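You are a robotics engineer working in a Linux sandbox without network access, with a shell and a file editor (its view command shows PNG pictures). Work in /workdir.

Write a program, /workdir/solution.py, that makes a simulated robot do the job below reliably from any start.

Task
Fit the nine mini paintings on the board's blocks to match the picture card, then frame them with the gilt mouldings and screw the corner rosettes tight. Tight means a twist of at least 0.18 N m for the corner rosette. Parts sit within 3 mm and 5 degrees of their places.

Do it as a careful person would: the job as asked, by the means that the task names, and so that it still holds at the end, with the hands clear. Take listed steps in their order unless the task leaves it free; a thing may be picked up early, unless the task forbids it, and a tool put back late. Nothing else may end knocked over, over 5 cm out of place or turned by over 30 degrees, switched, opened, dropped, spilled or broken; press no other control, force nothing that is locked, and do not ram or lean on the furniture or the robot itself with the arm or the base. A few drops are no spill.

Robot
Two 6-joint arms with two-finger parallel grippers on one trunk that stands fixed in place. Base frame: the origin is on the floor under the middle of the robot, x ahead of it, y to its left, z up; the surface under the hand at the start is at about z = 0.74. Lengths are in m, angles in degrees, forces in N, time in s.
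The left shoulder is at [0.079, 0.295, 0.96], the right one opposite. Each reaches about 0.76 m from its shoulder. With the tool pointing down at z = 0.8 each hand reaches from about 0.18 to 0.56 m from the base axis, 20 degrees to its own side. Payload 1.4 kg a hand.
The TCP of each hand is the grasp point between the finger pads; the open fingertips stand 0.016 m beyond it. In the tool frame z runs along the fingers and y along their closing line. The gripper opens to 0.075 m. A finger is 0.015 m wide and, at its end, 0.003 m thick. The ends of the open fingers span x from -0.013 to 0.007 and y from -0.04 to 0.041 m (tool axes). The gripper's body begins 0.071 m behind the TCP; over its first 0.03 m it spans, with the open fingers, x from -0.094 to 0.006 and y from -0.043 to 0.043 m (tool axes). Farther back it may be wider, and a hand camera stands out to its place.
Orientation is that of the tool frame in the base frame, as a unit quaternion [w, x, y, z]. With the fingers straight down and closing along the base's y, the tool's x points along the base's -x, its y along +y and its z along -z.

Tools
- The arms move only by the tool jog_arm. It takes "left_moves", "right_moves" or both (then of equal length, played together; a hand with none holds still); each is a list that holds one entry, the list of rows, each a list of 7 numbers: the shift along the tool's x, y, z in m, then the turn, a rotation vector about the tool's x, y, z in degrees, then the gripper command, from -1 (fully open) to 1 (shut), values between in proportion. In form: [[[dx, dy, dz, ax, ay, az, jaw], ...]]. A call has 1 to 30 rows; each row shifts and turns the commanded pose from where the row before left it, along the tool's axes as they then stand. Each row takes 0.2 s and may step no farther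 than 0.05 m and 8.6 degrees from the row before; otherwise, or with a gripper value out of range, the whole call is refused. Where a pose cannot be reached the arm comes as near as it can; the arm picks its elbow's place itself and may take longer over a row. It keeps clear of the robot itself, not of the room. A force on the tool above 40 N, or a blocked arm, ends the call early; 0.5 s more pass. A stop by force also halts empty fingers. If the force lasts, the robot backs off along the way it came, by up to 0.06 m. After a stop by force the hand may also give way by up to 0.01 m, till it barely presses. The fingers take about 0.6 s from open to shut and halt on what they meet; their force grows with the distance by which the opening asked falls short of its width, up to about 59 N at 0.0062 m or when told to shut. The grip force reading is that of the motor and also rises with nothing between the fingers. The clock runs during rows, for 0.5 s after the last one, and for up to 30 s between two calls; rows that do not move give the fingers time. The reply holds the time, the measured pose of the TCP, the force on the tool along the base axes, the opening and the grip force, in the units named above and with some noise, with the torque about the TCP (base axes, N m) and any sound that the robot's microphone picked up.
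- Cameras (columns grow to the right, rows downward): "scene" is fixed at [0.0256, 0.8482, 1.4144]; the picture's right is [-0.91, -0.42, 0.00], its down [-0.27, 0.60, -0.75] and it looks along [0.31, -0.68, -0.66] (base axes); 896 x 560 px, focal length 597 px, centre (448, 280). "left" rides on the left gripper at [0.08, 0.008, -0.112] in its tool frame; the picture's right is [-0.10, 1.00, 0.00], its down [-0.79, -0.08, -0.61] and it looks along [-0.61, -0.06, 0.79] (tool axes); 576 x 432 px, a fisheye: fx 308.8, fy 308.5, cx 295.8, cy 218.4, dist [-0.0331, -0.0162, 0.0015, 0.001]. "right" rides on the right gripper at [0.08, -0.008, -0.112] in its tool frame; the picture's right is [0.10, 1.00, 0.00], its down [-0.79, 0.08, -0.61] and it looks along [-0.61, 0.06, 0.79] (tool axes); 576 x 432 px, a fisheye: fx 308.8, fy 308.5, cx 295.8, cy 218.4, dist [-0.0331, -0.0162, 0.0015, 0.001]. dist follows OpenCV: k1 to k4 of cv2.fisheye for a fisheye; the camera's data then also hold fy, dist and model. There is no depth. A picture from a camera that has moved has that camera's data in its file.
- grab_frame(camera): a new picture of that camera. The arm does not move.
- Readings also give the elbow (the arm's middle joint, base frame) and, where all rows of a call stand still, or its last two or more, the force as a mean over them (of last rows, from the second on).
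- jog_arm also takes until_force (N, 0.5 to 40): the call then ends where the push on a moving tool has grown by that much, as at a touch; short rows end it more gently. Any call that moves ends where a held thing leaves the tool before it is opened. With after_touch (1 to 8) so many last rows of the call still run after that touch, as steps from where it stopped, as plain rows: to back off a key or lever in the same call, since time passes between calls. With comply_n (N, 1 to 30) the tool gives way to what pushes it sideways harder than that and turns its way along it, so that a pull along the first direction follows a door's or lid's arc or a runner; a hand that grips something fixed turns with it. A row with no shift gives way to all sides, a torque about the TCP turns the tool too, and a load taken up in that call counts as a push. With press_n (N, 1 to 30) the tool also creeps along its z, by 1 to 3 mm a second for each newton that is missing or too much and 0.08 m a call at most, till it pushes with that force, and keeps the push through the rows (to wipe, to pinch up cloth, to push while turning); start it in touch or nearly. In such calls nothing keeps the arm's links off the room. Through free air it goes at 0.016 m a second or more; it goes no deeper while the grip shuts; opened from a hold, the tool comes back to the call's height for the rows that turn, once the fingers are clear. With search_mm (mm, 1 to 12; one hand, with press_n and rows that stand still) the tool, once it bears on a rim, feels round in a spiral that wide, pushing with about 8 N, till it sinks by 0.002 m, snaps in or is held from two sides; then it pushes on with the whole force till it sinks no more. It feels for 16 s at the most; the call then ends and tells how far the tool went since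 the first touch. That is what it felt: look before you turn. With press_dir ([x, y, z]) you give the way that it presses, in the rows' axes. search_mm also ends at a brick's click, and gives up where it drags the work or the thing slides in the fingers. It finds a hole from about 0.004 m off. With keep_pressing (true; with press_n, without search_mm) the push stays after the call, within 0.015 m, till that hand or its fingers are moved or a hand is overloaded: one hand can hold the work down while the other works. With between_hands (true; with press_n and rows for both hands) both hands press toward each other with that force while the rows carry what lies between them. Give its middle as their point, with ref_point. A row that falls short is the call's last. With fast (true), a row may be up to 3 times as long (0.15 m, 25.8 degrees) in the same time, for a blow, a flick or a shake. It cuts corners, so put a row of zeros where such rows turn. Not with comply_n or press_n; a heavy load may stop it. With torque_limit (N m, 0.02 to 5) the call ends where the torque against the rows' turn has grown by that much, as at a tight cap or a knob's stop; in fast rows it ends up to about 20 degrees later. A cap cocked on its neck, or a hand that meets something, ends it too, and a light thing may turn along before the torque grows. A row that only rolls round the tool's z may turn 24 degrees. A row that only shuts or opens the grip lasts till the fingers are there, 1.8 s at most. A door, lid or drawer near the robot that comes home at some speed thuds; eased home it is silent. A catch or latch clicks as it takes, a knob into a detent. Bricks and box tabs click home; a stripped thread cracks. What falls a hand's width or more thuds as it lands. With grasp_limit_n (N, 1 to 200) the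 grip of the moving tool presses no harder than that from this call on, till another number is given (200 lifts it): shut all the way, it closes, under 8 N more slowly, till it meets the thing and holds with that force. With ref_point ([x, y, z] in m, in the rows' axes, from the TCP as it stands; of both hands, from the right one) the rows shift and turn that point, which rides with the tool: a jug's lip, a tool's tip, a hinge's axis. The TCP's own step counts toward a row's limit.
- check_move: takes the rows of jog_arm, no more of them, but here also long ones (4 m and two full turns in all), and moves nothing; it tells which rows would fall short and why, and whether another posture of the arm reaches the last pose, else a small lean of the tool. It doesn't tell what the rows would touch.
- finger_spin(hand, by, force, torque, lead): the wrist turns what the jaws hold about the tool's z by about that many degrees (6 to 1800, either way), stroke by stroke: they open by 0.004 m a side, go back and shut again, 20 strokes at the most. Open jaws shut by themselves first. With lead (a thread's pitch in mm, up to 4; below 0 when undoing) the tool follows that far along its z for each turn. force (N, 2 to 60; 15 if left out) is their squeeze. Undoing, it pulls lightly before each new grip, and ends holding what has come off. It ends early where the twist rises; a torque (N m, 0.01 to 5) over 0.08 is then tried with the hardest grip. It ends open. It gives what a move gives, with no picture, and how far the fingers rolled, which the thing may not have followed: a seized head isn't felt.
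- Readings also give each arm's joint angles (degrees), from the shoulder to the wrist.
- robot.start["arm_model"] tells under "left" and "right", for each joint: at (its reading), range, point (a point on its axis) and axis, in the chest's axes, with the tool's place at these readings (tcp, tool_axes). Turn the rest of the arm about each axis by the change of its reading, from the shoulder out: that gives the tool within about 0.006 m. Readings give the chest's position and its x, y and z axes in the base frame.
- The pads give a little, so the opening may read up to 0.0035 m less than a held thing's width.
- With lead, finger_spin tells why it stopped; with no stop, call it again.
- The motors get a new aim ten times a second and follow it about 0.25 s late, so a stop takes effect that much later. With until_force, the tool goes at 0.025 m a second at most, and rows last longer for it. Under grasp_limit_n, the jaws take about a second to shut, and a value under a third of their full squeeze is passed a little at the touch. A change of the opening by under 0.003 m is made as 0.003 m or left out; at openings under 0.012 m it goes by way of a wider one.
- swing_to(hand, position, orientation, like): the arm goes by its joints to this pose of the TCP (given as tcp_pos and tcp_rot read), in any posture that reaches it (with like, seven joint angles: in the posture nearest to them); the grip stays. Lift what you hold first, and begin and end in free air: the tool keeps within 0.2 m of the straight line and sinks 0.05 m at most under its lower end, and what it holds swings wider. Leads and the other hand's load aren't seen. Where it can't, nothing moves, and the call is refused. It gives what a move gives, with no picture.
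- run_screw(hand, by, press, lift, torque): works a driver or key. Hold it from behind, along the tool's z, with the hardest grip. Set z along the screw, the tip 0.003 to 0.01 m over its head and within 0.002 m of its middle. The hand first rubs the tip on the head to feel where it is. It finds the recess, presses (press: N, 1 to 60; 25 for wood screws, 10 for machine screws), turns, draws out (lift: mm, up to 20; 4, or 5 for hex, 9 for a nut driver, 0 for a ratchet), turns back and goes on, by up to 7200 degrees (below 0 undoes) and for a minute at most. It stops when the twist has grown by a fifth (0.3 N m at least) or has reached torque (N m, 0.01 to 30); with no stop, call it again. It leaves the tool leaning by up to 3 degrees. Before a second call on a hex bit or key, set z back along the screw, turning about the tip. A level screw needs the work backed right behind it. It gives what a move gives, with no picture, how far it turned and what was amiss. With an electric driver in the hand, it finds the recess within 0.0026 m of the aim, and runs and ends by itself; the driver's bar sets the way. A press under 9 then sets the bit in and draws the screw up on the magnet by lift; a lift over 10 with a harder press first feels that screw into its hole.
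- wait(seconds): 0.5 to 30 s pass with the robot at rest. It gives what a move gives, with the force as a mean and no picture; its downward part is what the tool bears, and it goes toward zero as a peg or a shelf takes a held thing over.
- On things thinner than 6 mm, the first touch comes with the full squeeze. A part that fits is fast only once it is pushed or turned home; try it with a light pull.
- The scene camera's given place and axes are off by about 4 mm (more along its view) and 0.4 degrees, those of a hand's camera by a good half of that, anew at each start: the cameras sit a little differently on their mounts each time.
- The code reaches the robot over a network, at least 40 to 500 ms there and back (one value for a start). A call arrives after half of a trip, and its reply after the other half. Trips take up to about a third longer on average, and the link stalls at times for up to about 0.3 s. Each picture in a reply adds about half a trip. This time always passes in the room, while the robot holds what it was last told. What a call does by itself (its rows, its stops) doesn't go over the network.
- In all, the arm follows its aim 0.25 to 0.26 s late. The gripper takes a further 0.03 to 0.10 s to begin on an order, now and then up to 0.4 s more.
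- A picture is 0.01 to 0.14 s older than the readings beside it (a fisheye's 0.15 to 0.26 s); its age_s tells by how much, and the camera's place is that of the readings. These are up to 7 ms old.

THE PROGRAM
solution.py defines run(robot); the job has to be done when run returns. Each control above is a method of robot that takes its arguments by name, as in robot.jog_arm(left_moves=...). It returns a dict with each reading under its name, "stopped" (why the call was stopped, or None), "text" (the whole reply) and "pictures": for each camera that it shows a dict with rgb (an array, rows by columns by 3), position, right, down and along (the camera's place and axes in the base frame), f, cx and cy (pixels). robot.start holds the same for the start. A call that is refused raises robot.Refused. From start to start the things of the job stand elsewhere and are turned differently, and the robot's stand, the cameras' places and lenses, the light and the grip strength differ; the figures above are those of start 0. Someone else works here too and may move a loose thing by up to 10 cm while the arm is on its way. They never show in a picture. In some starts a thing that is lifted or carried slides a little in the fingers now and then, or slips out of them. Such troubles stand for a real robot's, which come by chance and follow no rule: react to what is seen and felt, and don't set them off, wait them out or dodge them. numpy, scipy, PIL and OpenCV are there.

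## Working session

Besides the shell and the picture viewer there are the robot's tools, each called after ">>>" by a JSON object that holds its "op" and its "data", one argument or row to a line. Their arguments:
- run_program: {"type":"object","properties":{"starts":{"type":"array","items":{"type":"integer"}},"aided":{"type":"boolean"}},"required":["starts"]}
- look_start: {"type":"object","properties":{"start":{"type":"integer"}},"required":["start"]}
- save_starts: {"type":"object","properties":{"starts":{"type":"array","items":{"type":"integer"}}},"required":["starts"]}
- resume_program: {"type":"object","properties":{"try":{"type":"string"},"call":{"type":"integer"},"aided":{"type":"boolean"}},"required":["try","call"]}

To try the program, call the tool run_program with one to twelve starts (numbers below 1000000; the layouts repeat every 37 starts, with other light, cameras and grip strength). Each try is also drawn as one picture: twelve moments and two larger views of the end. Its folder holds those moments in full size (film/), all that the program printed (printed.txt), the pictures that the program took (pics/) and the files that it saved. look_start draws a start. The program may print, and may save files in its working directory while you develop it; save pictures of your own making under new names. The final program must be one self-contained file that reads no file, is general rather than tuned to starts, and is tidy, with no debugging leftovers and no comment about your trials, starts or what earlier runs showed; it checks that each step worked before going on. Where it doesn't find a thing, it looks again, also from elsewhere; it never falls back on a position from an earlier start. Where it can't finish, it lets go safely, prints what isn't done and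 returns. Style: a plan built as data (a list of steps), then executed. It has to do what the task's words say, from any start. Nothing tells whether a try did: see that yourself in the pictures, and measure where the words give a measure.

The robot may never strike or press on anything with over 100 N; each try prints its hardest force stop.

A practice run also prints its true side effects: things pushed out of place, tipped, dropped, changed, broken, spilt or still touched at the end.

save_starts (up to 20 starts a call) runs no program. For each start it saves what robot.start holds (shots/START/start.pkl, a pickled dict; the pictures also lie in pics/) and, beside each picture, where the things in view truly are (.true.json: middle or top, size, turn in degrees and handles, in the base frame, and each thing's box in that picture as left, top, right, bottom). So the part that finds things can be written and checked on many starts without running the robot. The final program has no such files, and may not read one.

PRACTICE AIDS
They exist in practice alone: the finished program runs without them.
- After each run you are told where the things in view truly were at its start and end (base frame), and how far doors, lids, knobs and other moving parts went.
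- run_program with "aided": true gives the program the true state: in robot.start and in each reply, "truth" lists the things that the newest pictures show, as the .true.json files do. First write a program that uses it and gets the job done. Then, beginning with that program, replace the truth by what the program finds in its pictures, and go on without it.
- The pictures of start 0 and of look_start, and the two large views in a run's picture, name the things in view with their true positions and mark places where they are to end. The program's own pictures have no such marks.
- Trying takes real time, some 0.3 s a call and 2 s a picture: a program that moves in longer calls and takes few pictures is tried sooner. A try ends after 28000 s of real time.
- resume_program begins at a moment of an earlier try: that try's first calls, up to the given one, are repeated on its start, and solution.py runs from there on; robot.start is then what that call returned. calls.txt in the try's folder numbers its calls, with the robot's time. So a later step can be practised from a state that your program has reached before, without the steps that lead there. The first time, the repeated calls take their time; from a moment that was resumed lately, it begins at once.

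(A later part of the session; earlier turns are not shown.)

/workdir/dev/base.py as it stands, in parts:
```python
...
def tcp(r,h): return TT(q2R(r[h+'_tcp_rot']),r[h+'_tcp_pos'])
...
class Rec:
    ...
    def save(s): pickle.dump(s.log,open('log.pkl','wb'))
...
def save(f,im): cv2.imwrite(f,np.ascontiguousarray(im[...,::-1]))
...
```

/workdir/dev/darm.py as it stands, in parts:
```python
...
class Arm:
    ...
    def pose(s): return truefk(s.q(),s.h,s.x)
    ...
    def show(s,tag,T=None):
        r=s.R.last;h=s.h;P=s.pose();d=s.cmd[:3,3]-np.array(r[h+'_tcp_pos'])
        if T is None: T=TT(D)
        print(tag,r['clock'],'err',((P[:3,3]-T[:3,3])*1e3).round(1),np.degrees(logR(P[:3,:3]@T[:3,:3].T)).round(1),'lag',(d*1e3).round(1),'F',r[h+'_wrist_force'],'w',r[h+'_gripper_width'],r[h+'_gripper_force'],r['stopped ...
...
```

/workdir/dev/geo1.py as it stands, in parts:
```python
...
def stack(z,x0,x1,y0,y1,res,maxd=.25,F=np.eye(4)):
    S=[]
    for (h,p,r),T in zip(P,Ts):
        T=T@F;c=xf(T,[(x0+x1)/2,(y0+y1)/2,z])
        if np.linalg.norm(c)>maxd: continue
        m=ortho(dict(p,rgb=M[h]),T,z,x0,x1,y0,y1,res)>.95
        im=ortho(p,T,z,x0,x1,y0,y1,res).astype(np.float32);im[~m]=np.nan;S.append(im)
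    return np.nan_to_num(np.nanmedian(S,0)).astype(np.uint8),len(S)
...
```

View /workdir/tmp/m.png

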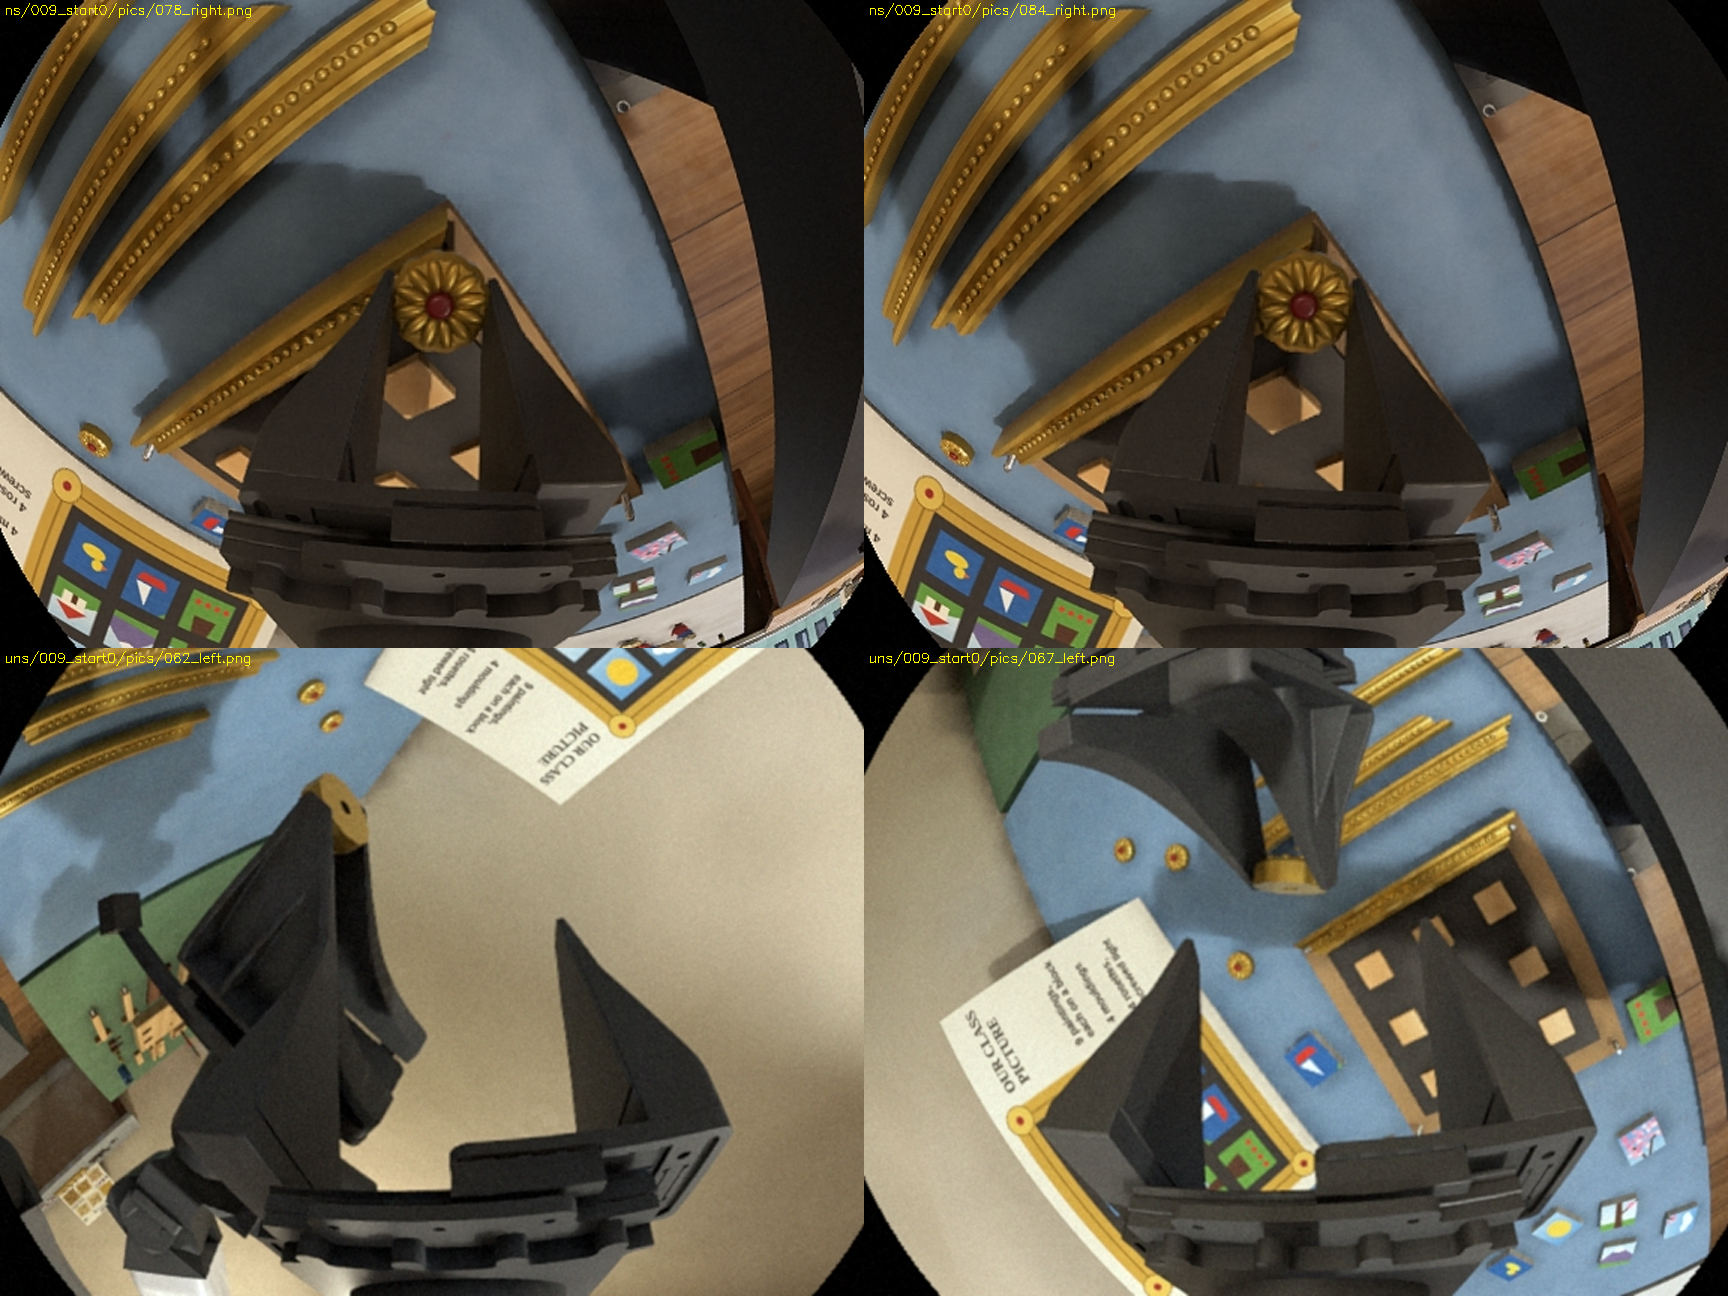

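```bash
cd /workdir; python3 - <<'E'
import sys; sys.path.insert(0,'dev')
from base import *
L=pickle.load(open('runs/009_start0/log.pkl','rb'))
for n,k,r in L:
    if n=='grab_frame' and 'truth' in r:
        print(k,len(r['truth']),[(t['centre'],t['yaw'],t['tilt'],t['foot_top_z']) for t in r['truth'] if 'ros' in t['name']])
E
cat > solution.py <<'E'
import sys; sys.path.insert(0,'/workdir/dev')
from darm import *
def truth(R,cam='right'):
    r=R.grab_frame(camera=cam)
    print('   truth',[(t['centre'],t['yaw'],t['tilt'],t['foot_top_z']) for t in r['truth'] if ('ros' in t['name'] and t['centre'][0]<.35) or 'board' in t['name']])
def txt(r): print('   ',[l for l in r['text'].split('\n') if not l.startswith(('left','chest','right_','clock'))], r['right_ft_torque'])
def run(robot):
    R=Rec(robot);X=pickle.load(open('/workdir/tmp/cal0.pkl','rb'));a=Arm(R,'left',X['left']);b=Arm(R,'right',X['right'])
    try: go(R,a,b)
    finally: R.save()
def go(R,a,b):
    b.jaw=1;R.wait(seconds=.5)
    T0=b.pose();b.cmd=tcp(R.last,'right');truth(R)
    r=R.jog_arm(right_moves=[[[0,0,0,0,0,0,1]]*10],press_n=3);b.show('press',T0);txt(r);truth(R)
    r=R.jog_arm(right_moves=[[[0,0,0,0,0,0,1]]*5],press_n=5,search_mm=4);b.show('search',T0);txt(r);truth(R)
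    for i in range(3):
        r=R.jog_arm(right_moves=[[[0,0,0,0,0,5,1]]*6],press_n=4);b.show('turn',T0);txt(r);truth(R)
E
```

```text
{'camera': 'right'} 16 [([0.583, -0.199, 0.746], -68.0, 0, [0.74, 0.753]), ([0.585, -0.051, 0.746], -124.0, 0, [0.74, 0.753])]
{'camera': 'right'} 16 [([0.583, -0.199, 0.746], -68.0, 0, [0.74, 0.753]), ([0.585, -0.051, 0.746], -124.0, 0, [0.74, 0.753])]
{'camera': 'right'} 16 [([0.583, -0.199, 0.746], -68.0, 0, [0.74, 0.753]), ([0.585, -0.051, 0.746], -124.0, 0, [0.74, 0.753])]
{'camera': 'right'} 16 [([0.583, -0.199, 0.746], -68.0, 0, [0.74, 0.753]), ([0.585, -0.051, 0.746], -124.0, 0, [0.74, 0.753])]
{'camera': 'right'} 16 [([0.583, -0.199, 0.746], -68.0, 0, [0.74, 0.753]), ([0.585, -0.051, 0.746], -124.0, 0, [0.74, 0.753])]
{'camera': 'left'} 16 [([0.648, -0.259, 0.746], 69.0, 0, [0.74, 0.753]), ([0.583, -0.199, 0.746], -68.0, 0, [0.74, 0.753])]
{'camera': 'left'} 16 [([0.583, -0.199, 0.746], -68.0, 0, [0.74, 0.753]), ([0.585, -0.051, 0.746], -124.0, 0, [0.74, 0.753])]
{'camera': 'left'} 16 [([0.648, -0.259, 0.746], 69.0, 0, [0.74, 0.753]), ([0.583, -0.199, 0.746], -68.0, 0, [0.74, 0.753])]
{'camera': 'left'} 16 [([0.648, -0.259, 0.746], 69.0, 0, [0.74, 0.753]), ([0.583, -0.199, 0.746], -68.0, 0, [0.74, 0.753])]
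{'camera': 'left'} 16 [([0.648, -0.259, 0.746], 69.0, 0, [0.74, 0.753]), ([0.583, -0.199, 0.746], -68.0, 0, [0.74, 0.753])]
{'camera': 'left'} 16 [([0.648, -0.259, 0.746], 69.0, 0, [0.74, 0.753]), ([0.583, -0.199, 0.746], -68.0, 0, [0.74, 0.753])]
{'camera': 'left'} 16 [([0.648, -0.259, 0.746], 69.0, 0, [0.74, 0.753]), ([0.583, -0.199, 0.746], -68.0, 0, [0.74, 0.753])]
{'camera': 'right'} 16 [([0.648, -0.259, 0.746], 69.0, 0, [0.74, 0.753]), ([0.583, -0.199, 0.746], -68.0, 0, [0.74, 0.753])]
{'camera': 'right'} 16 [([0.648, -0.259, 0.746], 69.0, 0, [0.74, 0.753]), ([0.583, -0.199, 0.746], -68.0, 0, [0.74, 0.753])]
```

>>> {"op": "resume_program", "data": {
  "try": "runs/009_start0",
  "call": 64,
  "aided": true
}}

```text
start 0: the program ran to its end; ended at 82 s after 12 calls; force stops 0; side effects: nine rose3 is still touched; picture: runs/011_start0/film.png
truly, at the start (base frame, m): mounting board middle [0.38, 0.09, 0.757], turned -90.0 degrees; mini painting middle [0.267, 0.345, 0.746], turned -172.0 degrees; mini painting middle [0.234, 0.535, 0.746], turned 76.0 degrees; mini painting middle [0.403, 0.434, 0.746], turned 32.0 degrees; mini painting middle [0.32, 0.454, 0.746], turned 166.0 degrees; mini painting middle [0.336, 0.545, 0.746], turned 160.0 degrees; mini painting middle [0.557, 0.234, 0.746], turned 6.0 degrees; mini painting middle [0.214, 0.198, 0.746], turned 92.0 degrees; mini painting middle [0.568, 0.082, 0.746], turned 13.0 degrees; mini painting middle [0.489, 0.49, 0.746], turned -63.0 degrees; gilt moulding middle [0.328, -0.104, 0.747], turned -1.0 degrees; gilt moulding middle [0.38, -0.146, 0.747], turned -180.0 degrees; gilt moulding middle [0.325, -0.205, 0.747], turned 179.0 degrees; gilt moulding middle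 [0.376, -0.28, 0.747], turned -1.0 degrees; corner rosette middle [0.648, -0.259, 0.746], turned 69.0 degrees; corner rosette middle [0.583, -0.199, 0.746], turned -68.0 degrees
truly, at the end (base frame, m): mounting board middle [0.38, 0.09, 0.757], turned -90.0 degrees; mini painting middle [0.267, 0.345, 0.746], turned -172.0 degrees; mini painting middle [0.234, 0.535, 0.746], turned 76.0 degrees; mini painting middle [0.403, 0.434, 0.746], turned 32.0 degrees; mini painting middle [0.32, 0.454, 0.746], turned 166.0 degrees; mini painting middle [0.336, 0.545, 0.746], turned 160.0 degrees; mini painting middle [0.557, 0.234, 0.746], turned 6.0 degrees; mini painting middle [0.214, 0.198, 0.746], turned 92.0 degrees; mini painting middle [0.568, 0.082, 0.746], turned 13.0 degrees; mini painting middle [0.489, 0.49, 0.746], turned -63.0 degrees; gilt moulding middle [0.328, -0.104, 0.747], turned -1.0 degrees; gilt moulding middle [0.38, -0.146, 0.747], turned -180.0 degrees; gilt moulding middle [0.325, -0.205, 0.747], turned 179.0 degrees; gilt moulding middle [0.38, -0.026, 0.759], turned 0.0 degrees; corner rosette middle [0.648, -0.259, 0.746], turned 69.0 degrees; corner rosette middle [0.583, -0.199, 0.746], turned -68.0 degrees
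   truth [([0.38, 0.09, 0.757], -90.0, 0, [0.74, 0.773])]
press 58.6 err [ 1.4  2.  -6.8] [ 0.4 -0.2  0. ] lag [-1.4 -2.   7.1] F [0.1, -0.3, 4.2] w 0.0303 57.2  
    ["right joints allow a turn about the tool's z of: [120.0, -120.0]"] [0.0, 0.0, 0.02]
   truth [([0.38, 0.09, 0.757], -90.0, 0, [0.74, 0.773])]
search 75.6 err [ 0.3  2.1 -7.4] [-1.4  0.6  0.5] lag [-0.5 -2.2  7.1] F [-0.6, -2.6, 3.9] w 0.0303 57.4  [('the right tool went since the first touch', [0.0001, -0.001, -0.0005])]
    ["right joints allow a turn about the tool's z of: [120.0, -120.0]", 'the right tool went since the first touch: [0.0001, -0.001, -0.0005]'] [-0.06, 0.03, -0.01]
   truth [([0.38, 0.09, 0.757], -90.0, 0, [0.74, 0.773])]
turn 77.6 err [ 0.3  1.2 -7.2] [ -2.1  -0.  -29.2] lag [-0.9 -2.5  6.7] F [1.4, -0.5, 5.4] w 0.0303 57.7  
    ["right joints allow a turn about the tool's z of: [90.0, -150.0]"] [-0.06, 0.01, 0.06]
   truth [([0.38, 0.09, 0.757], -90.0, 0, [0.74, 0.773])]
turn 79.7 err [-1.2  4.8 -8. ] [ -1.6  -0.  -59. ] lag [-0.1 -6.8  8.2] F [-0.1, 0.0, 1.7] w 0.0303 57.4  
    ["right joints allow a turn about the tool's z of: [60.0, -180.0]"] [-0.02, 0.0, 0.03]
   truth [([0.38, 0.09, 0.757], -90.0, 0, [0.74, 0.773]), ([0.265, -0.019, 0.78], -115.0, 12, [0.77, 0.791])]
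turn 81.6 err [-0.9  9.  -9. ] [ -0.8  -0.2 -89.3] lag [ -1.2 -10.7  10.7] F [0.0, 0.1, 3.3] w 0.0303 57.3  
    ["right joints allow a turn about the tool's z of: [30.0, -210.0]"] [-0.03, -0.03, 0.01]
   truth [([0.38, 0.09, 0.757], -90.0, 0, [0.74, 0.773]), ([0.265, -0.017, 0.78], -145.0, 12, [0.769, 0.79])]
```

```bash
cd /workdir; df -h . | tail -1; mkdir -p src
cat > src/a_geometry.py <<'E'
"""Fits nine mini paintings on a board as a picture card shows them, frames them with four
mouldings and screws four rosettes tight.

The hand cameras find all things by their known shapes, and views of the board calibrate the arms.
The job is a list of steps (see make_plan); each step looks again, acts and checks its result.
Lengths are in metres and angles in radians; a pose is a 4 x 4 matrix.
"""
from dataclasses import dataclass, field
from itertools import product

import cv2
import numpy as np
from numpy.linalg import inv, norm
from scipy.optimize import least_squares, linear_sum_assignment
from scipy.spatial.transform import Rotation

MM = 0.001
DEG = np.pi / 180
QUARTER = np.pi / 2
X, Y, Z = range(3)
TABLE = 0.74


class Setback(Exception):
    """Something did not go as planned; the step may be tried again."""


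# ---------------------------------------------------------------------------------------- poses

def shift(x=0.0, y=0.0, z=0.0):
    offset = np.stack(np.broadcast_arrays(x, y, z), -1)
    pose = np.tile(np.eye(4), offset.shape[:-1] + (1, 1))
    pose[..., :3, 3] = offset
    return pose


def turn(axis, angle):
    pose = np.tile(np.eye(4), np.shape(angle) + (1, 1))
    i, j = (axis + 1) % 3, (axis + 2) % 3
    pose[..., i, i] = pose[..., j, j] = np.cos(angle)
    pose[..., j, i] = np.sin(angle)
    pose[..., i, j] = -np.sin(angle)
    return pose


def upright(x, y, z, yaw):
    return shift(x, y, z) @ turn(Z, yaw)


def motion(step):
    """The pose that a shift and a rotation vector (six numbers) stand for."""
    pose = shift(*step[:3])
    pose[:3, :3] = Rotation.from_rotvec(step[3:]).as_matrix()
    return pose


def step_of(pose):
    """The inverse of motion."""
    return np.concatenate([pose[..., :3, 3], Rotation.from_matrix(pose[..., :3, :3]).as_rotvec()], -1)


def place_of(pose):
    return pose[..., :3, 3]


def yaw_of(pose):
    return np.arctan2(pose[..., 1, 0], pose[..., 0, 0])


def lean_of(pose):
    return np.arccos(np.clip(pose[..., 2, 2], -1, 1))


def levelled(pose):
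    return upright(*place_of(pose), yaw_of(pose))


def apply(pose, points):
    return np.asarray(points) @ np.swapaxes(pose[..., :3, :3], -1, -2) + (
        place_of(pose) if pose.ndim == 2 else place_of(pose)[..., None, :])


def wrap(angle, period=2 * np.pi):
    return (angle + period / 2) % period - period / 2


def unit(vectors):
    return vectors / (norm(vectors, axis=-1, keepdims=True) + 1e-12)


def rigid(axes, place):
    """The pose with the given place whose axes come nearest to the given columns."""
    left, _, right = np.linalg.svd(axes)
    pose = shift(*place)
    pose[:3, :3] = left @ right
    return pose
E
cat > src/b_arm.py <<'E'
# ----------------------------------------------------------------------------------------- arms
# A hand's frame lies between the ends of the fingers: z runs up the fingers, y along their
# closing line and x away from the hand's camera.

SHOULDER_OUT, UPPER_ARM, FOREARM_OUT, FOREARM, WRIST = 0.02, 0.264, -0.06, 0.245, 0.074
WRIST_TO_TCP = shift(0.044, 0, 0.1664)
TCP_TO_HAND = shift(z=0.016) @ turn(Y, np.pi)
JOINT_LOW = np.array([-100, -85, 20, -84, -84, -114]) * DEG
JOINT_HIGH = np.array([100, 114, 168, 84, 84, 114]) * DEG
FRICTION_LAG = np.array([0.13, 0.68, 0.45, 0.25, 0.35, 0.28]) * DEG
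FULLY_OPEN = 0.075
# How far off a calibration may be: six joints, the base's place and lean, the camera's mount.
CALIBRATION_SPREAD = np.array([3 * DEG] * 6 + [6 * MM] * 3 + [0.5 * DEG] * 2 + [2.5 * MM] * 3 + [0.3 * DEG] * 3)


def camera_pose(picture):
    return rigid(np.array([picture[axis] for axis in ("right", "down", "along")]).T, picture["position"])


class Arm:
    """One arm: its calibrated kinematics, and moves that make up for the friction of its joints."""

    def __init__(self, robot, name):
        self.robot, self.name = robot, name
        self.side = 1 if name == "left" else -1
        self.base = shift(0.06, 0.3 * self.side, 0.96)
        self.calibration = np.zeros(len(CALIBRATION_SPREAD))
        self.read(robot.start)
        self.given_mount = inv(self.tcp_at(self.joints) @ TCP_TO_HAND) @ camera_pose(robot.start["pictures"][name])
        self.aim = self.joints.copy()
        self.sag = np.zeros(6)
        self.opening = FULLY_OPEN
        self.load = None

    def tcp_at(self, joints):
        """Where the motors put the TCP at these joint angles."""
        q = np.moveaxis(joints, -1, 0)
        return (self.base @ turn(Z, q[0]) @ shift(SHOULDER_OUT) @ turn(Y, q[1]) @ shift(z=UPPER_ARM)
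                @ turn(Y, q[2]) @ shift(FOREARM_OUT, 0, FOREARM) @ turn(Y, q[3]) @ shift(z=WRIST)
                @ turn(X, q[4]) @ turn(Z, q[5]) @ WRIST_TO_TCP)

    def base_error(self):
        return self.base @ motion(np.append(self.calibration[6:11], 0)) @ inv(self.base)

    def hand_at(self, joints):
        """Where the hand truly is at these joint readings."""
        return self.base_error() @ self.tcp_at(joints + self.calibration[:6]) @ TCP_TO_HAND

    def mount(self):
        return shift(*self.calibration[11:14]) @ self.given_mount @ motion(np.r_[0, 0, 0, self.calibration[14:]])

    def solve(self, hand):
        """Joint readings for hand poses, and how much reach is to spare (below 0: it falls short)."""
        wrist = inv(self.base_error() @ self.base) @ hand @ inv(WRIST_TO_TCP @ TCP_TO_HAND)
        x, y, z = np.moveaxis(place_of(wrist), -1, 0)
        swing = np.arctan2(y, x)
        axes = turn(Z, -swing) @ wrist
        pitch = np.arctan2(axes[..., 0, 2], axes[..., 2, 2]) % (2 * np.pi)
        sway = -np.arcsin(np.clip(axes[..., 1, 2], -1, 1))
        roll = np.arctan2(axes[..., 1, 0], axes[..., 1, 1])
        out = np.hypot(x, y) - SHOULDER_OUT - WRIST * np.sin(pitch)
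        up = z - WRIST * np.cos(pitch)
        lower, kink = np.hypot(FOREARM_OUT, FOREARM), np.arctan2(-FOREARM_OUT, FOREARM)
        longest = UPPER_ARM ** 2 + lower ** 2 + 2 * UPPER_ARM * lower * np.cos(JOINT_LOW[2] - kink)
        spare = np.sqrt(np.maximum(longest - up ** 2, 0)) - out
        out = out + np.minimum(spare, 0)
        bend = np.arccos(np.clip((out ** 2 + up ** 2 - UPPER_ARM ** 2 - lower ** 2) / (2 * UPPER_ARM * lower), -1, 1))
        shoulder = np.arctan2(out, up) - np.arctan2(lower * np.sin(bend), UPPER_ARM + lower * np.cos(bend))
        joints = np.stack([swing, shoulder, bend + kink, pitch - shoulder - bend - kink, sway, roll], -1)
        return joints - self.calibration[:6], spare

    def reaches(self, hand, margin=0.0):
        """Whether the hand can take these poses, with some length and angle to spare."""
        joints, spare = self.solve(hand)
        room = np.minimum(joints - JOINT_LOW, JOINT_HIGH - joints)[..., [0, 1, 3, 4, 5]].min(-1)
        return (spare >= margin) & (room >= margin * 5) & (joints[..., 2] <= JOINT_HIGH[2])

    def read(self, reply):
        """Takes in a reply; the TCP's reading refines the coarser joint readings."""
        angles, sign = np.array(reply[self.name + "_joint angles"]) * DEG, -self.side
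        joints = np.array([sign * angles[0], angles[1], angles[3], angles[4],
                           sign * (angles[5] - QUARTER), sign * angles[6]])
        w, *xyz = reply[self.name + "_tcp_rot"]
        tcp = rigid(Rotation.from_quat([*xyz, w]).as_matrix(), reply[self.name + "_tcp_pos"])
        errors = step_of(inv(tcp) @ self.tcp_at(joints + np.vstack([np.zeros(6), np.eye(6) * 1e-5])))
        errors /= [0.1 * MM] * 3 + [0.06 * DEG] * 3
        slopes = np.vstack([(errors[1:] - errors[0]).T / 1e-5, np.eye(6) / (0.04 * DEG)])
        self.joints = joints - np.linalg.lstsq(slopes, np.append(errors[0], np.zeros(6)), rcond=None)[0]
        self.gap = reply[self.name + "_gripper_width"]
        self.force = np.array(reply[self.name + "_wrist_force"])
        self.torque = np.array(reply[self.name + "_ft_torque"])

    @property
    def hand(self):
        return self.hand_at(self.joints)

    def send(self, aims, **options):
        """Plays joint aims as rows of jog_arm. Returns why it stopped early, or None."""
        jaw = float(np.clip(1 - 2 * self.opening / FULLY_OPEN, -1, 1))
        for first in range(0, len(aims), 30):
            chunk = np.vstack([self.aim, aims[first:first + 30]])
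            tcps = self.tcp_at(chunk)
            steps = step_of(inv(tcps[:-1]) @ tcps[1:]) / ([1] * 3 + [DEG] * 3)
            fast = norm(steps[:, :3], axis=1).max() > 0.049 or norm(steps[:, 3:], axis=1).max() > 8.5
            reply = self.robot.jog_arm(**{self.name + "_moves": [[[*row, jaw] for row in steps.tolist()]]},
                                       **options, **({"fast": True} if fast else {}))
            self.read(reply)
            self.aim = self.joints.copy() if reply["stopped"] else chunk[-1]
            if reply["stopped"]:
                return reply["stopped"]
        return None

    def follow(self, path, rest=1, free=True, **options):
        """Follows joint angles; each aim leads its joint by the lag that friction and weight cause."""
        path = np.vstack([self.joints, path])
        way = np.clip((self.aim - self.joints - self.sag) / FRICTION_LAG, -1, 1)
        aims = []
        for before, joints in zip(path, path[1:]):
            way = np.clip(way + (joints - before) / (0.02 * DEG), -1, 1)
            aims.append(joints + self.sag + way * FRICTION_LAG)
        stopped = self.send(np.array(aims + aims[-1:] * rest), **options)
        if stopped:
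            raise Setback(stopped)
        if free:
            lag = self.aim - self.joints
            moved = (self.joints - path[0]) * way > 0.05 * DEG
            self.sag = np.where(moved, lag - way * FRICTION_LAG,
                                np.clip(self.sag, lag - FRICTION_LAG, lag + FRICTION_LAG))

    def route(self, waypoints, stride=0.045, start=None):
        """Joint angles along straight lines through hand poses; the roll keeps within its range."""
        path = [self.joints if start is None else self.solve(start)[0]]
        for goal in waypoints:
            joints = np.array([path[-1], self.solve(goal)[0]])
            ends = self.hand_at(joints)
            angles = Rotation.from_matrix(ends[:, :3, :3]).as_euler("ZYX")
            angles[:, 0] = joints[:, 0] - joints[:, 5] + wrap(angles[:, 0] - joints[:, 0] + joints[:, 5])
            count = 1 + int(max(norm(np.diff(place_of(ends), axis=0)) / stride, norm(np.diff(angles, axis=0)) / (15 * DEG)))
            yaw, pitch, roll = np.linspace(*angles, count + 1)[1:].T
            poses = upright(*np.linspace(*place_of(ends), count + 1)[1:].T, yaw) @ turn(Y, pitch) @ turn(X, roll)
            path.extend(np.clip(self.solve(poses)[0], JOINT_LOW - 2 * DEG, JOINT_HIGH + 2 * DEG))
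        return np.array(path[1:])

    def go(self, *waypoints, stride=0.045, **options):
        self.follow(self.route(waypoints, stride), **options)

    def settle(self, goal, within=0.4 * MM, tries=4):
        """Corrects small errors until the fingertips are at the goal."""
        for _ in range(tries):
            error = step_of(inv(goal) @ self.hand)
            if norm(error[:3]) < within and norm(error[3:]) < within * 20:
                break
            self.go(goal)

    def grip(self, opening, **options):
        self.opening = opening
        self.send(np.array([self.aim] * 2), **options)
E
cat > dev/lab.py <<'E'
"""dev helpers: load src modules into one namespace, record and replay logs"""
import glob,os,pickle,time,sys,json
import numpy as np, cv2
np.set_printoptions(precision=2,suppress=True,linewidth=190)
def source(): return '\n\n'.join(open(f).read() for f in sorted(glob.glob('/workdir/src/*.py')))
def load(ns):
    for f in sorted(glob.glob('/workdir/src/*.py')): exec(compile(open(f).read(),f,'exec'),ns)
class Rec:
    def __init__(s,robot):
        s.robot=robot;s.start=robot.start;s.Refused=robot.Refused;s.log=[('start',{},robot.start,0)];s.last=robot.start;s.t0=time.time();s.truth=robot.start.get('truth')
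    def __getattr__(s,name):
        if name.startswith('__'): raise AttributeError(name)
        def f(**k):
            t=time.time();r=getattr(s.robot,name)(**k);rr=dict(r)
            if 'pictures' in r: rr['pictures']={c:dict(p,rgb=None,png=cv2.imencode('.png',p['rgb'])[1]) for c,p in r['pictures'].items()}
            s.log.append((name,k,rr,time.time()-t))
            if 'left_tcp_pos' in r: s.last=r
            if 'truth' in r and name=='grab_frame': s.truth=r['truth']
            return r
        return f
    def save(s): pickle.dump(s.log,open('log.pkl','wb'))
def readlog(d):
    L=pickle.load(open(f'/workdir/runs/{d}/log.pkl' if '/' not in d else d,'rb'))
    for e in L:
        for p in e[2].get('pictures',{}).values():
            if p['rgb'] is None: p['rgb']=cv2.imdecode(p['png'],1)
    return L
def save(f,im): cv2.imwrite(f,np.ascontiguousarray(np.clip(im,0,255).astype(np.uint8)[...,::-1] if im.ndim==3 else np.clip(im,0,255).astype(np.uint8)))
def sheet(ims,f,cols,scale=1):
    ims=[cv2.resize(np.clip(i if i.ndim==3 else np.dstack([i]*3),0,255).astype(np.uint8),None,fx=scale,fy=scale,interpolation=cv2.INTER_CUBIC if scale>1 else cv2.INTER_AREA) for i in ims]
    h=max(i.shape[0] for i in ims)+2;w=max(i.shape[1] for i in ims)+2;o=np.zeros((h*-(-len(ims)//cols),w*cols,3),np.uint8)
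    for k,i in enumerate(ims): o[k//cols*h:k//cols*h+i.shape[0],k%cols*w:k%cols*w+i.shape[1]]=i
    save(f,o)
E
cat > solution.py <<'E'
import sys; sys.path.insert(0,'/workdir/dev')
from lab import *
load(globals())
def H(x,y,z,h,t): return upright(x,y,z,h*DEG)@turn(Y,-t*DEG)
VIEWS=[(.27,.40,.93,20,-15),(.42,.33,.92,85,-15),(.42,.30,.92,-90,-10),(.25,.20,.93,-15,-15),(.28,.03,.93,0,15),(.34,-.08,.90,50,-5),(.44,.12,.88,-130,0),(.33,.10,.85,-20,-10),(.40,.02,.85,-30,25)]
def run(robot):
    R=Rec(robot);t0=time.time()
    try:
        arms=[Arm(R,'left'),Arm(R,'right')]
        park=lambda a:H(.2,.47*a.side,.98,45*a.side,0)
        for a in arms: a.go(park(a))
        for a in arms:
            for x,y,z,h,t in VIEWS:
                G=H(x,y*a.side,z,h*a.side,t);a.go(G);R.grab_frame(camera=a.name)
            rng=np.random.default_rng(1);E=[]
            for k in range(5):
                G=H(rng.uniform(.3,.42),rng.uniform(0,.2)*a.side,.83,rng.uniform(-100,30)*a.side,rng.uniform(5,20))
                e=[]
                for i in range(3): a.go(G);e.append(norm(place_of(a.hand)-place_of(G))/MM)
                G=shift(*rng.normal(size=3)*1.5*MM)@G
                for i in range(3): a.go(G);e.append(norm(place_of(a.hand)-place_of(G))/MM)
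                G=shift(z=-.008)@G;a.go(G,stride=.003);e.append(norm(place_of(a.hand)-place_of(G))/MM)
                E.append(e)
            print(np.array(E).mean(0),np.array(E).max(0))
            a.go(park(a))
    finally:
        R.save();print('real',t0%1000,time.time()-t0,'sim',R.last['clock'])
E
```

```text
/dev/vda        252G  1.8G   80G   3% /
```

>>> {"op": "run_program", "data": {
  "starts": [1,27,20],
  "aided": true
}}

```text
start 1: the program ran to its end; ended at 150 s after 110 calls; force stops 0; side effects: none; picture: runs/012_start1/film.png
truly, at the start (base frame, m): mounting board middle [0.345, 0.066, 0.757], turned -89.0 degrees; mini painting middle [0.526, 0.31, 0.746], turned -119.0 degrees; mini painting middle [0.25, 0.308, 0.746], turned 29.0 degrees; mini painting middle [0.553, 0.169, 0.746], turned -113.0 degrees; mini painting middle [0.604, 0.531, 0.746], turned -139.0 degrees; mini painting middle [0.25, 0.518, 0.746], turned -93.0 degrees; mini painting middle [0.568, 0.419, 0.746], turned -44.0 degrees; mini painting middle [0.372, 0.267, 0.746], turned 171.0 degrees; mini painting middle [0.541, 0.067, 0.746], turned -176.0 degrees; mini painting middle [0.339, 0.363, 0.746], turned 34.0 degrees; gilt moulding middle [0.38, -0.09, 0.747], turned 0.0 degrees; gilt moulding middle [0.42, -0.146, 0.747], turned 176.0 degrees; gilt moulding middle [0.331, -0.231, 0.747], turned -14.0 degrees; gilt moulding middle [0.361, -0.444, 0.747], turned 169.0 degrees; corner rosette middle [0.244, -0.364, 0.746], turned 175.0 degrees; corner rosette middle [0.216, -0.134, 0.746], turned -70.0 degrees
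truly, at the end (base frame, m): mounting board middle [0.345, 0.066, 0.757], turned -89.0 degrees; mini painting middle [0.526, 0.31, 0.746], turned -119.0 degrees; mini painting middle [0.25, 0.308, 0.746], turned 29.0 degrees; mini painting middle [0.553, 0.169, 0.746], turned -113.0 degrees; mini painting middle [0.604, 0.531, 0.746], turned -139.0 degrees; mini painting middle [0.25, 0.518, 0.746], turned -93.0 degrees; mini painting middle [0.568, 0.419, 0.746], turned -44.0 degrees; mini painting middle [0.372, 0.267, 0.746], turned 171.0 degrees; mini painting middle [0.541, 0.067, 0.746], turned -176.0 degrees; gilt moulding middle [0.38, -0.09, 0.747], turned 0.0 degrees; gilt moulding middle [0.42, -0.146, 0.747], turned 176.0 degrees; gilt moulding middle [0.331, -0.231, 0.747], turned -14.0 degrees; gilt moulding middle [0.361, -0.444, 0.747], turned 169.0 degrees; corner rosette middle [0.244, -0.364, 0.746], turned 175.0 degrees; corner rosette middle [0.216, -0.134, 0.746], turned -70.0 degrees; corner rosette middle [0.336, -0.343, 0.746], turned 13.0 degrees
[2.78 1.99 2.08 1.92 1.29 1.78 1.93] [3.94 3.01 3.3  3.01 2.09 2.55 2.72]
[1.85 1.55 1.58 1.83 2.15 1.82 1.83] [3.64 3.27 2.45 3.97 3.21 3.71 2.4 ]
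real 624.39697098732 122.59557962417603 sim 149.9

start 27: the program ran to its end; ended at 141 s after 110 calls; force stops 0; side effects: none; picture: runs/012_start27/film.png
truly, at the start (base frame, m): mounting board middle [0.563, 0.078, 0.757], turned -96.0 degrees; mini painting middle [0.652, 0.366, 0.746], turned -34.0 degrees; mini painting middle [0.338, 0.08, 0.746], turned 155.0 degrees; mini painting middle [0.441, 0.479, 0.746], turned -124.0 degrees; mini painting middle [0.539, 0.546, 0.746], turned -84.0 degrees; mini painting middle [0.345, 0.47, 0.746], turned 33.0 degrees; mini painting middle [0.557, 0.456, 0.746], turned -113.0 degrees; mini painting middle [0.621, 0.264, 0.746], turned 99.0 degrees; mini painting middle [0.408, 0.27, 0.746], turned -118.0 degrees; mini painting middle [0.502, 0.323, 0.746], turned -16.0 degrees; gilt moulding middle [0.493, -0.119, 0.747], turned 6.0 degrees; gilt moulding middle [0.487, -0.2, 0.747], turned -174.0 degrees; gilt moulding middle [0.447, -0.258, 0.747], turned 179.0 degrees; gilt moulding middle [0.49, -0.335, 0.747], turned -3.0 degrees; corner rosette middle [0.362, -0.415, 0.746], turned 169.0 degrees; corner rosette middle [0.519, -0.416, 0.746], turned 79.0 degrees
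truly, at the end (base frame, m): mounting board middle [0.563, 0.078, 0.757], turned -96.0 degrees; mini painting middle [0.652, 0.366, 0.746], turned -34.0 degrees; mini painting middle [0.338, 0.08, 0.746], turned 155.0 degrees; mini painting middle [0.441, 0.479, 0.746], turned -124.0 degrees; mini painting middle [0.539, 0.546, 0.746], turned -84.0 degrees; mini painting middle [0.345, 0.47, 0.746], turned 33.0 degrees; mini painting middle [0.557, 0.456, 0.746], turned -113.0 degrees; mini painting middle [0.621, 0.264, 0.746], turned 99.0 degrees; mini painting middle [0.408, 0.27, 0.746], turned -118.0 degrees; mini painting middle [0.502, 0.323, 0.746], turned -16.0 degrees; gilt moulding middle [0.493, -0.119, 0.747], turned 6.0 degrees; gilt moulding middle [0.487, -0.2, 0.747], turned -174.0 degrees; gilt moulding middle [0.447, -0.258, 0.747], turned 179.0 degrees; gilt moulding middle [0.49, -0.335, 0.747], turned -3.0 degrees; corner rosette middle [0.362, -0.415, 0.746], turned 169.0 degrees; corner rosette middle [0.519, -0.416, 0.746], turned 79.0 degrees
[2.38 2.31 1.44 1.21 1.56 1.41 1.71] [5.19 3.88 2.   2.13 3.77 1.98 2.04]
[1.35 1.63 1.65 1.46 2.14 1.51 1.73] [1.95 2.53 2.31 2.42 4.   2.71 3.02]
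real 626.9328682422638 113.60635375976562 sim 141.4

start 20: the program ran to its end; ended at 149 s after 110 calls; force stops 0; side effects: none; picture: runs/012_start20/film.png
truly, at the start (base frame, m): mounting board middle [0.295, 0.096, 0.757], turned 82.0 degrees; mini painting middle [0.288, 0.306, 0.746], turned -116.0 degrees; mini painting middle [0.593, 0.401, 0.746], turned 19.0 degrees; mini painting middle [0.494, 0.25, 0.746], turned -57.0 degrees; mini painting middle [0.225, 0.589, 0.746], turned -123.0 degrees; mini painting middle [0.401, 0.592, 0.746], turned 46.0 degrees; mini painting middle [0.371, 0.331, 0.746], turned 30.0 degrees; mini painting middle [0.497, 0.355, 0.746], turned 57.0 degrees; mini painting middle [0.487, 0.01, 0.746], turned 6.0 degrees; mini painting middle [0.307, 0.51, 0.746], turned 1.0 degrees; gilt moulding middle [0.376, -0.099, 0.747], turned 0.0 degrees; gilt moulding middle [0.319, -0.15, 0.747], turned 179.0 degrees; gilt moulding middle [0.354, -0.218, 0.747], turned 180.0 degrees; gilt moulding middle [0.313, -0.269, 0.747], turned -3.0 degrees; corner rosette middle [0.609, -0.191, 0.746], turned 109.0 degrees; corner rosette middle [0.326, -0.348, 0.746], turned 67.0 degrees
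truly, at the end (base frame, m): mounting board middle [0.295, 0.096, 0.757], turned 82.0 degrees; mini painting middle [0.288, 0.306, 0.746], turned -116.0 degrees; mini painting middle [0.593, 0.401, 0.746], turned 19.0 degrees; mini painting middle [0.494, 0.25, 0.746], turned -57.0 degrees; mini painting middle [0.225, 0.589, 0.746], turned -123.0 degrees; mini painting middle [0.401, 0.592, 0.746], turned 46.0 degrees; mini painting middle [0.371, 0.331, 0.746], turned 30.0 degrees; mini painting middle [0.497, 0.355, 0.746], turned 57.0 degrees; mini painting middle [0.487, 0.01, 0.746], turned 6.0 degrees; gilt moulding middle [0.376, -0.099, 0.747], turned 0.0 degrees; gilt moulding middle [0.319, -0.15, 0.747], turned 179.0 degrees; gilt moulding middle [0.354, -0.218, 0.747], turned 180.0 degrees; gilt moulding middle [0.313, -0.269, 0.747], turned -3.0 degrees; corner rosette middle [0.609, -0.191, 0.746], turned 109.0 degrees; corner rosette middle [0.326, -0.348, 0.746], turned 67.0 degrees; corner rosette middle [0.443, -0.418, 0.746], turned -4.0 degrees
[2.61 1.88 1.35 1.77 1.82 1.89 2.42] [3.97 3.08 3.25 3.18 2.67 4.24 4.93]
[2.52 1.35 1.66 2.18 2.03 1.63 1.89] [4.59 3.58 4.19 3.67 3.96 3.82 2.44]
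real 626.7361972332001 118.72416567802429 sim 148.6
```

```bash
cd /workdir; cat > dev/ctl.py <<'E'
import sys; sys.path.insert(0,'/workdir/dev')
from lab import *
load(globals())
def trace(d):
    L=readlog(d)
    class Rb: start=L[0][2]
    out={}
    for n in('left','right'):
        a=Arm(Rb,n);C=a.tcp_at(a.joints);o=[]
        for name,k,r,t in L[1:]:
            if name=='jog_arm':
                q0=a.joints.copy();a.read(r)
                if n+'_moves' in k:
                    A=[]
                    for row in k[n+'_moves'][0]: C=C@motion(np.array(row[:6])*([1]*3+[DEG]*3));A.append(a.solve(C@TCP_TO_HAND)[0])
                    o.append((q0/DEG,np.array(A)/DEG,a.joints/DEG,r['clock']))
        out[n]=o
    return out
if __name__=='__main__':
    o=trace(sys.argv[1])[sys.argv[2]]
    pa=o[0][1][-1]
    for q0,A,q,t in o[int(sys.argv[3]):int(sys.argv[4])]:
        print('%3d'%len(A),'daim',np.clip(A[-1]-pa,-9,9),'dq',np.clip(q-q0,-9,9),'lag',A[-1]-q);pa=A[-1]
E
python3 dev/ctl.py 012_start1 left 0 45 | sed 's/  */ /g'
```

```text
 9 daim [0. 0. 0. 0. 0. 0.] dq [ 9. -9. 9. 5.05 0.06 9. ] lag [-0.19 0.29 -0.4 0.56 0.58 -0.12]
 4 daim [-9. 9. -4.19 1.62 -1.49 -1.76] dq [-9. 9. -4.47 2.29 -0.73 -1.54] lag [-0.25 0.4 -0.12 -0.14 -0.2 -0.38]
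 6 daim [-5.76 9. -9. -7.22 9. -9. ] dq [-5.61 9. -9. -7.18 9. -9. ] lag [-0.4 0.54 -0.59 -0.18 0.17 -0.47]
 13 daim [-9. -6.87 6.89 -4.27 -9. 9. ] dq [-9. -5.8 6.07 -4.53 -9. 9. ] lag [-0.17 -0.53 0.22 0.09 -0.42 0.23]
 7 daim [-9. -9. 9. 9. 9. -9.] dq [-9. -9. 9. 9. 9. -9.] lag [-0.21 -0.1 -0.13 0.11 0.32 -0.33]
 5 daim [-9. 3.41 -8.83 -9. -9. -9. ] dq [-9. 2.51 -7.76 -9. -9. -9. ] lag [-0.12 0.8 -1.2 0.22 -0.37 -0.19]
 5 daim [ 5.39 9. -9. 9. 9. -9. ] dq [ 5.1 9. -9. 9. 9. -9. ] lag [ 0.17 0.06 0.66 -0.56 0.21 -0.24]
 14 daim [ 9. -9. 9. -9. -5.09 9. ] dq [ 9. -9. 9. -9. -5.31 9. ] lag [ 0.32 -0.88 0.16 0.13 0.43 0.53]
 9 daim [-2.1 4.85 1.12 3.97 2.55 -9. ] dq [-1.96 4.55 1.6 3.71 2.83 -9. ] lag [ 0.19 -0.58 -0.31 0.39 0.14 -0.17]
 4 daim [-7.07 -9. 9. -9. -7.66 4.36] dq [-6.63 -9. 9. -9. -7.2 4.06] lag [-0.25 -0.65 0.13 -0.28 -0.32 0.13]
 5 daim [ 9. -9. 9. 7.99 9. 9. ] dq [ 9. -9. 9. 7.18 9. 9. ] lag [ 0.08 -0.65 0.3 0.54 0.42 0.12]
 2 daim [ 0.07 -0. 0.17 0.31 0.04 -0.23] dq [ 0.09 -0.2 0.52 0.39 0. -0.01] lag [ 0.06 -0.45 -0.04 0.45 0.46 -0.1 ]
 2 daim [-0.13 1.56 -1.25 -0.58 0.04 -0.04] dq [-0.16 0.84 -0.98 0.03 -0. -0.1 ] lag [ 0.09 0.27 -0.3 -0.16 0.5 -0.04]
 2 daim [ 0.33 -1.68 1.33 -0.17 0.07 0.46] dq [ 0.25 -0.47 0.73 -0.49 0.31 0.1 ] lag [ 0.17 -0.94 0.3 0.16 0.26 0.31]
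 2 daim [ 0.08 1.51 -1.2 0.82 -0.94 0.2 ] dq [ 0.14 0.42 -0.73 0.86 -0.33 0.23] lag [ 0.11 0.14 -0.17 0.13 -0.35 0.28]
 2 daim [-0.32 -1.64 1.33 -1.04 0.79 -0.43] dq [-0.18 -0.62 0.78 -0.97 0.28 -0.22] lag [-0.03 -0.87 0.38 0.06 0.16 0.07]
 4 daim [ 0.38 2.64 0.55 -1.4 -0.89 0.6 ] dq [ 0.2 1.01 1. -1.43 -0.26 0.21] lag [ 0.15 0.76 -0.08 0.08 -0.47 0.45]
 3 daim [-9. 5.04 -9. 6.19 -2.54 0.39] dq [-9. 5.39 -9. 5.91 -2.79 0.69] lag [-0.12 0.41 -0.4 0.36 -0.23 0.15]
 2 daim [-0.01 -1.71 1.48 -0.73 0.94 -0.86] dq [-0.11 -0.38 0.79 -0.28 0.46 -0.53] lag [-0.02 -0.92 0.29 -0.09 0.25 -0.17]
 2 daim [ 0.36 1.06 -1.12 0.55 -0.92 0.79] dq [ 0.17 0.06 -0.13 0.17 -0.58 0.42] lag [ 0.18 0.08 -0.71 0.28 -0.09 0.2 ]
 2 daim [-0.41 0.6 -0.4 -0.6 1.05 -0.83] dq [-0.13 0.03 -0.37 -0.2 0.58 -0.21] lag [-0.1 0.65 -0.74 -0.11 0.38 -0.42]
 2 daim [-0.02 0.21 -0.03 0.6 -0.94 -0.06] dq [ 0.04 0.36 -0.3 0.34 -0.31 -0.31] lag [-0.16 0.5 -0.47 0.15 -0.25 -0.18]
 2 daim [-0.06 -1.51 1.17 -0.74 0.77 0.8 ] dq [-0.07 -0.17 0.5 -0.61 0.23 0.3 ] lag [-0.15 -0.84 0.2 0.01 0.3 0.33]
 4 daim [ 0.05 2.22 0.65 -1.35 -0.85 -0.62] dq [ 0.03 1.05 0.58 -0.9 -0.25 0.01] lag [-0.13 0.33 0.26 -0.43 -0.31 -0.3 ]
 2 daim [-6.07 0.56 -4.02 1.77 -6.85 -9. ] dq [-6.03 0.44 -3.53 1.27 -6.66 -9. ] lag [-0.16 0.46 -0.22 0.07 -0.5 -0.54]
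 2 daim [-0.01 0.13 1.31 -0.01 -0.19 -0.24] dq [ 0.07 0.03 0.79 0.08 -0.36 -0.4 ] lag [-0.24 0.56 0.3 -0.02 -0.33 -0.38]
 2 daim [-0.08 0.1 -1.28 -0.57 0.87 0.72] dq [-0.1 0.06 -0.59 -0.45 0.16 0.09] lag [-0.22 0.6 -0.4 -0.14 0.38 0.26]
 2 daim [-0.15 -1.45 1.31 0.79 -0.18 -0.65] dq [-0.08 -0.21 0.71 0.34 0. -0.16] lag [-0.29 -0.64 0.2 0.3 0.19 -0.23]
 2 daim [-0.07 1.48 -1.21 -0.55 -0.25 0.63] dq [ 0. 0.13 -0.41 -0.06 -0.02 0.3 ] lag [-0.35 0.71 -0.6 -0.18 -0.04 0.11]
 2 daim [-0.07 -0.51 1.01 0.16 0.21 -0.79] dq [-0.22 -0.01 0.39 -0.02 0.03 -0.63] lag [-0.19 0.2 0.02 -0.01 0.15 -0.05]
 4 daim [ 0.42 1.32 0.59 -1.84 -0.31 0.96] dq [ 0.23 1.05 0.23 -1.11 0.01 0.71] lag [-0. 0.46 0.38 -0.74 -0.18 0.21]
 9 daim [-1.6 -4.65 3.81 0.12 -9. -9. ] dq [-1.3 -4.83 4.7 -0.98 -9. -9. ] lag [-0.3 0.64 -0.51 0.36 -0.46 -0.43]
 2 daim [-0.04 0.18 0.27 0.6 -0.13 -0.08] dq [-0.01 0.33 -0.15 0.63 -0.12 -0.38] lag [-0.33 0.5 -0.09 0.33 -0.47 -0.14]
 2 daim [-0.03 -1.51 0.79 -0.44 -0.02 0.86] dq [-0.19 -0.2 0.38 -0.1 -0.17 0.57] lag [-0.16 -0.81 0.31 -0.01 -0.32 0.15]
 2 daim [-0.18 -0.25 0.34 -0.18 0.81 -1.2 ] dq [-0.13 -0.28 0.15 -0.02 0.39 -0.78] lag [-0.22 -0.78 0.5 -0.17 0.09 -0.26]
 2 daim [-0.06 1.26 0.18 -0.07 -0.99 0.7 ] dq [-0.16 0.09 0.43 -0.11 -0.51 0.29] lag [-0.11 0.4 0.25 -0.13 -0.39 0.14]
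 2 daim [ 0.37 -1.28 -1.15 0.54 0.92 -0.71] dq [ 0.08 -0.14 -0.51 0.29 0.09 -0.39] lag [ 0.19 -0.73 -0.39 0.13 0.44 -0.18]
 5 daim [ 0.03 2.33 2.04 -2.51 0.13 0.8 ] dq [ 0.07 1.15 1.09 -1.78 0.19 0.39] lag [ 0.15 0.45 0.56 -0.6 0.37 0.23]
 6 daim [ 9. -6.43 5.2 1.57 9. 9. ] dq [ 9. -6.79 6.37 1.12 9. 9. ] lag [ 0.02 0.8 -0.62 -0.16 0.13 0.12]
 2 daim [-0.4 0.35 -0.28 -0.56 -0.94 -0.67] dq [-0.23 0.71 -0.43 -0.33 -0.48 -0.42] lag [-0.14 0.44 -0.46 -0.39 -0.33 -0.12]
 2 daim [ 0.36 -1.72 1.06 0.77 0.94 0.88] dq [ 0.05 -0.89 0.66 0.02 0.22 0.41] lag [ 0.16 -0.38 -0.06 0.36 0.38 0.35]
 2 daim [-0.44 -0.08 -1.44 0.9 -0.2 -0.87] dq [-0.22 -0. -1.11 1.16 0.04 -0.21] lag [-0.06 -0.46 -0.4 0.1 0.15 -0.31]
 2 daim [ 0.29 -0.08 1.47 -0.77 -0.51 -0.1 ] dq [ 0.26 -0. 0.79 -0.66 -0.26 -0.2 ] lag [-0.03 -0.54 0.28 -0.01 -0.11 -0.21]
 2 daim [-0.48 -0.08 -1.12 0.89 0.91 0.66] dq [-0.29 -0.04 -0.31 0.73 0.76 0.47] lag [-0.22 -0.58 -0.54 0.15 0.05 -0.02]
 4 daim [ 0.32 2.26 1.92 -2.71 -1.25 -0.93] dq [ 0.13 1.4 1.06 -2.34 -0.75 -0.7 ] lag [-0.03 0.28 0.32 -0.22 -0.45 -0.25]
```

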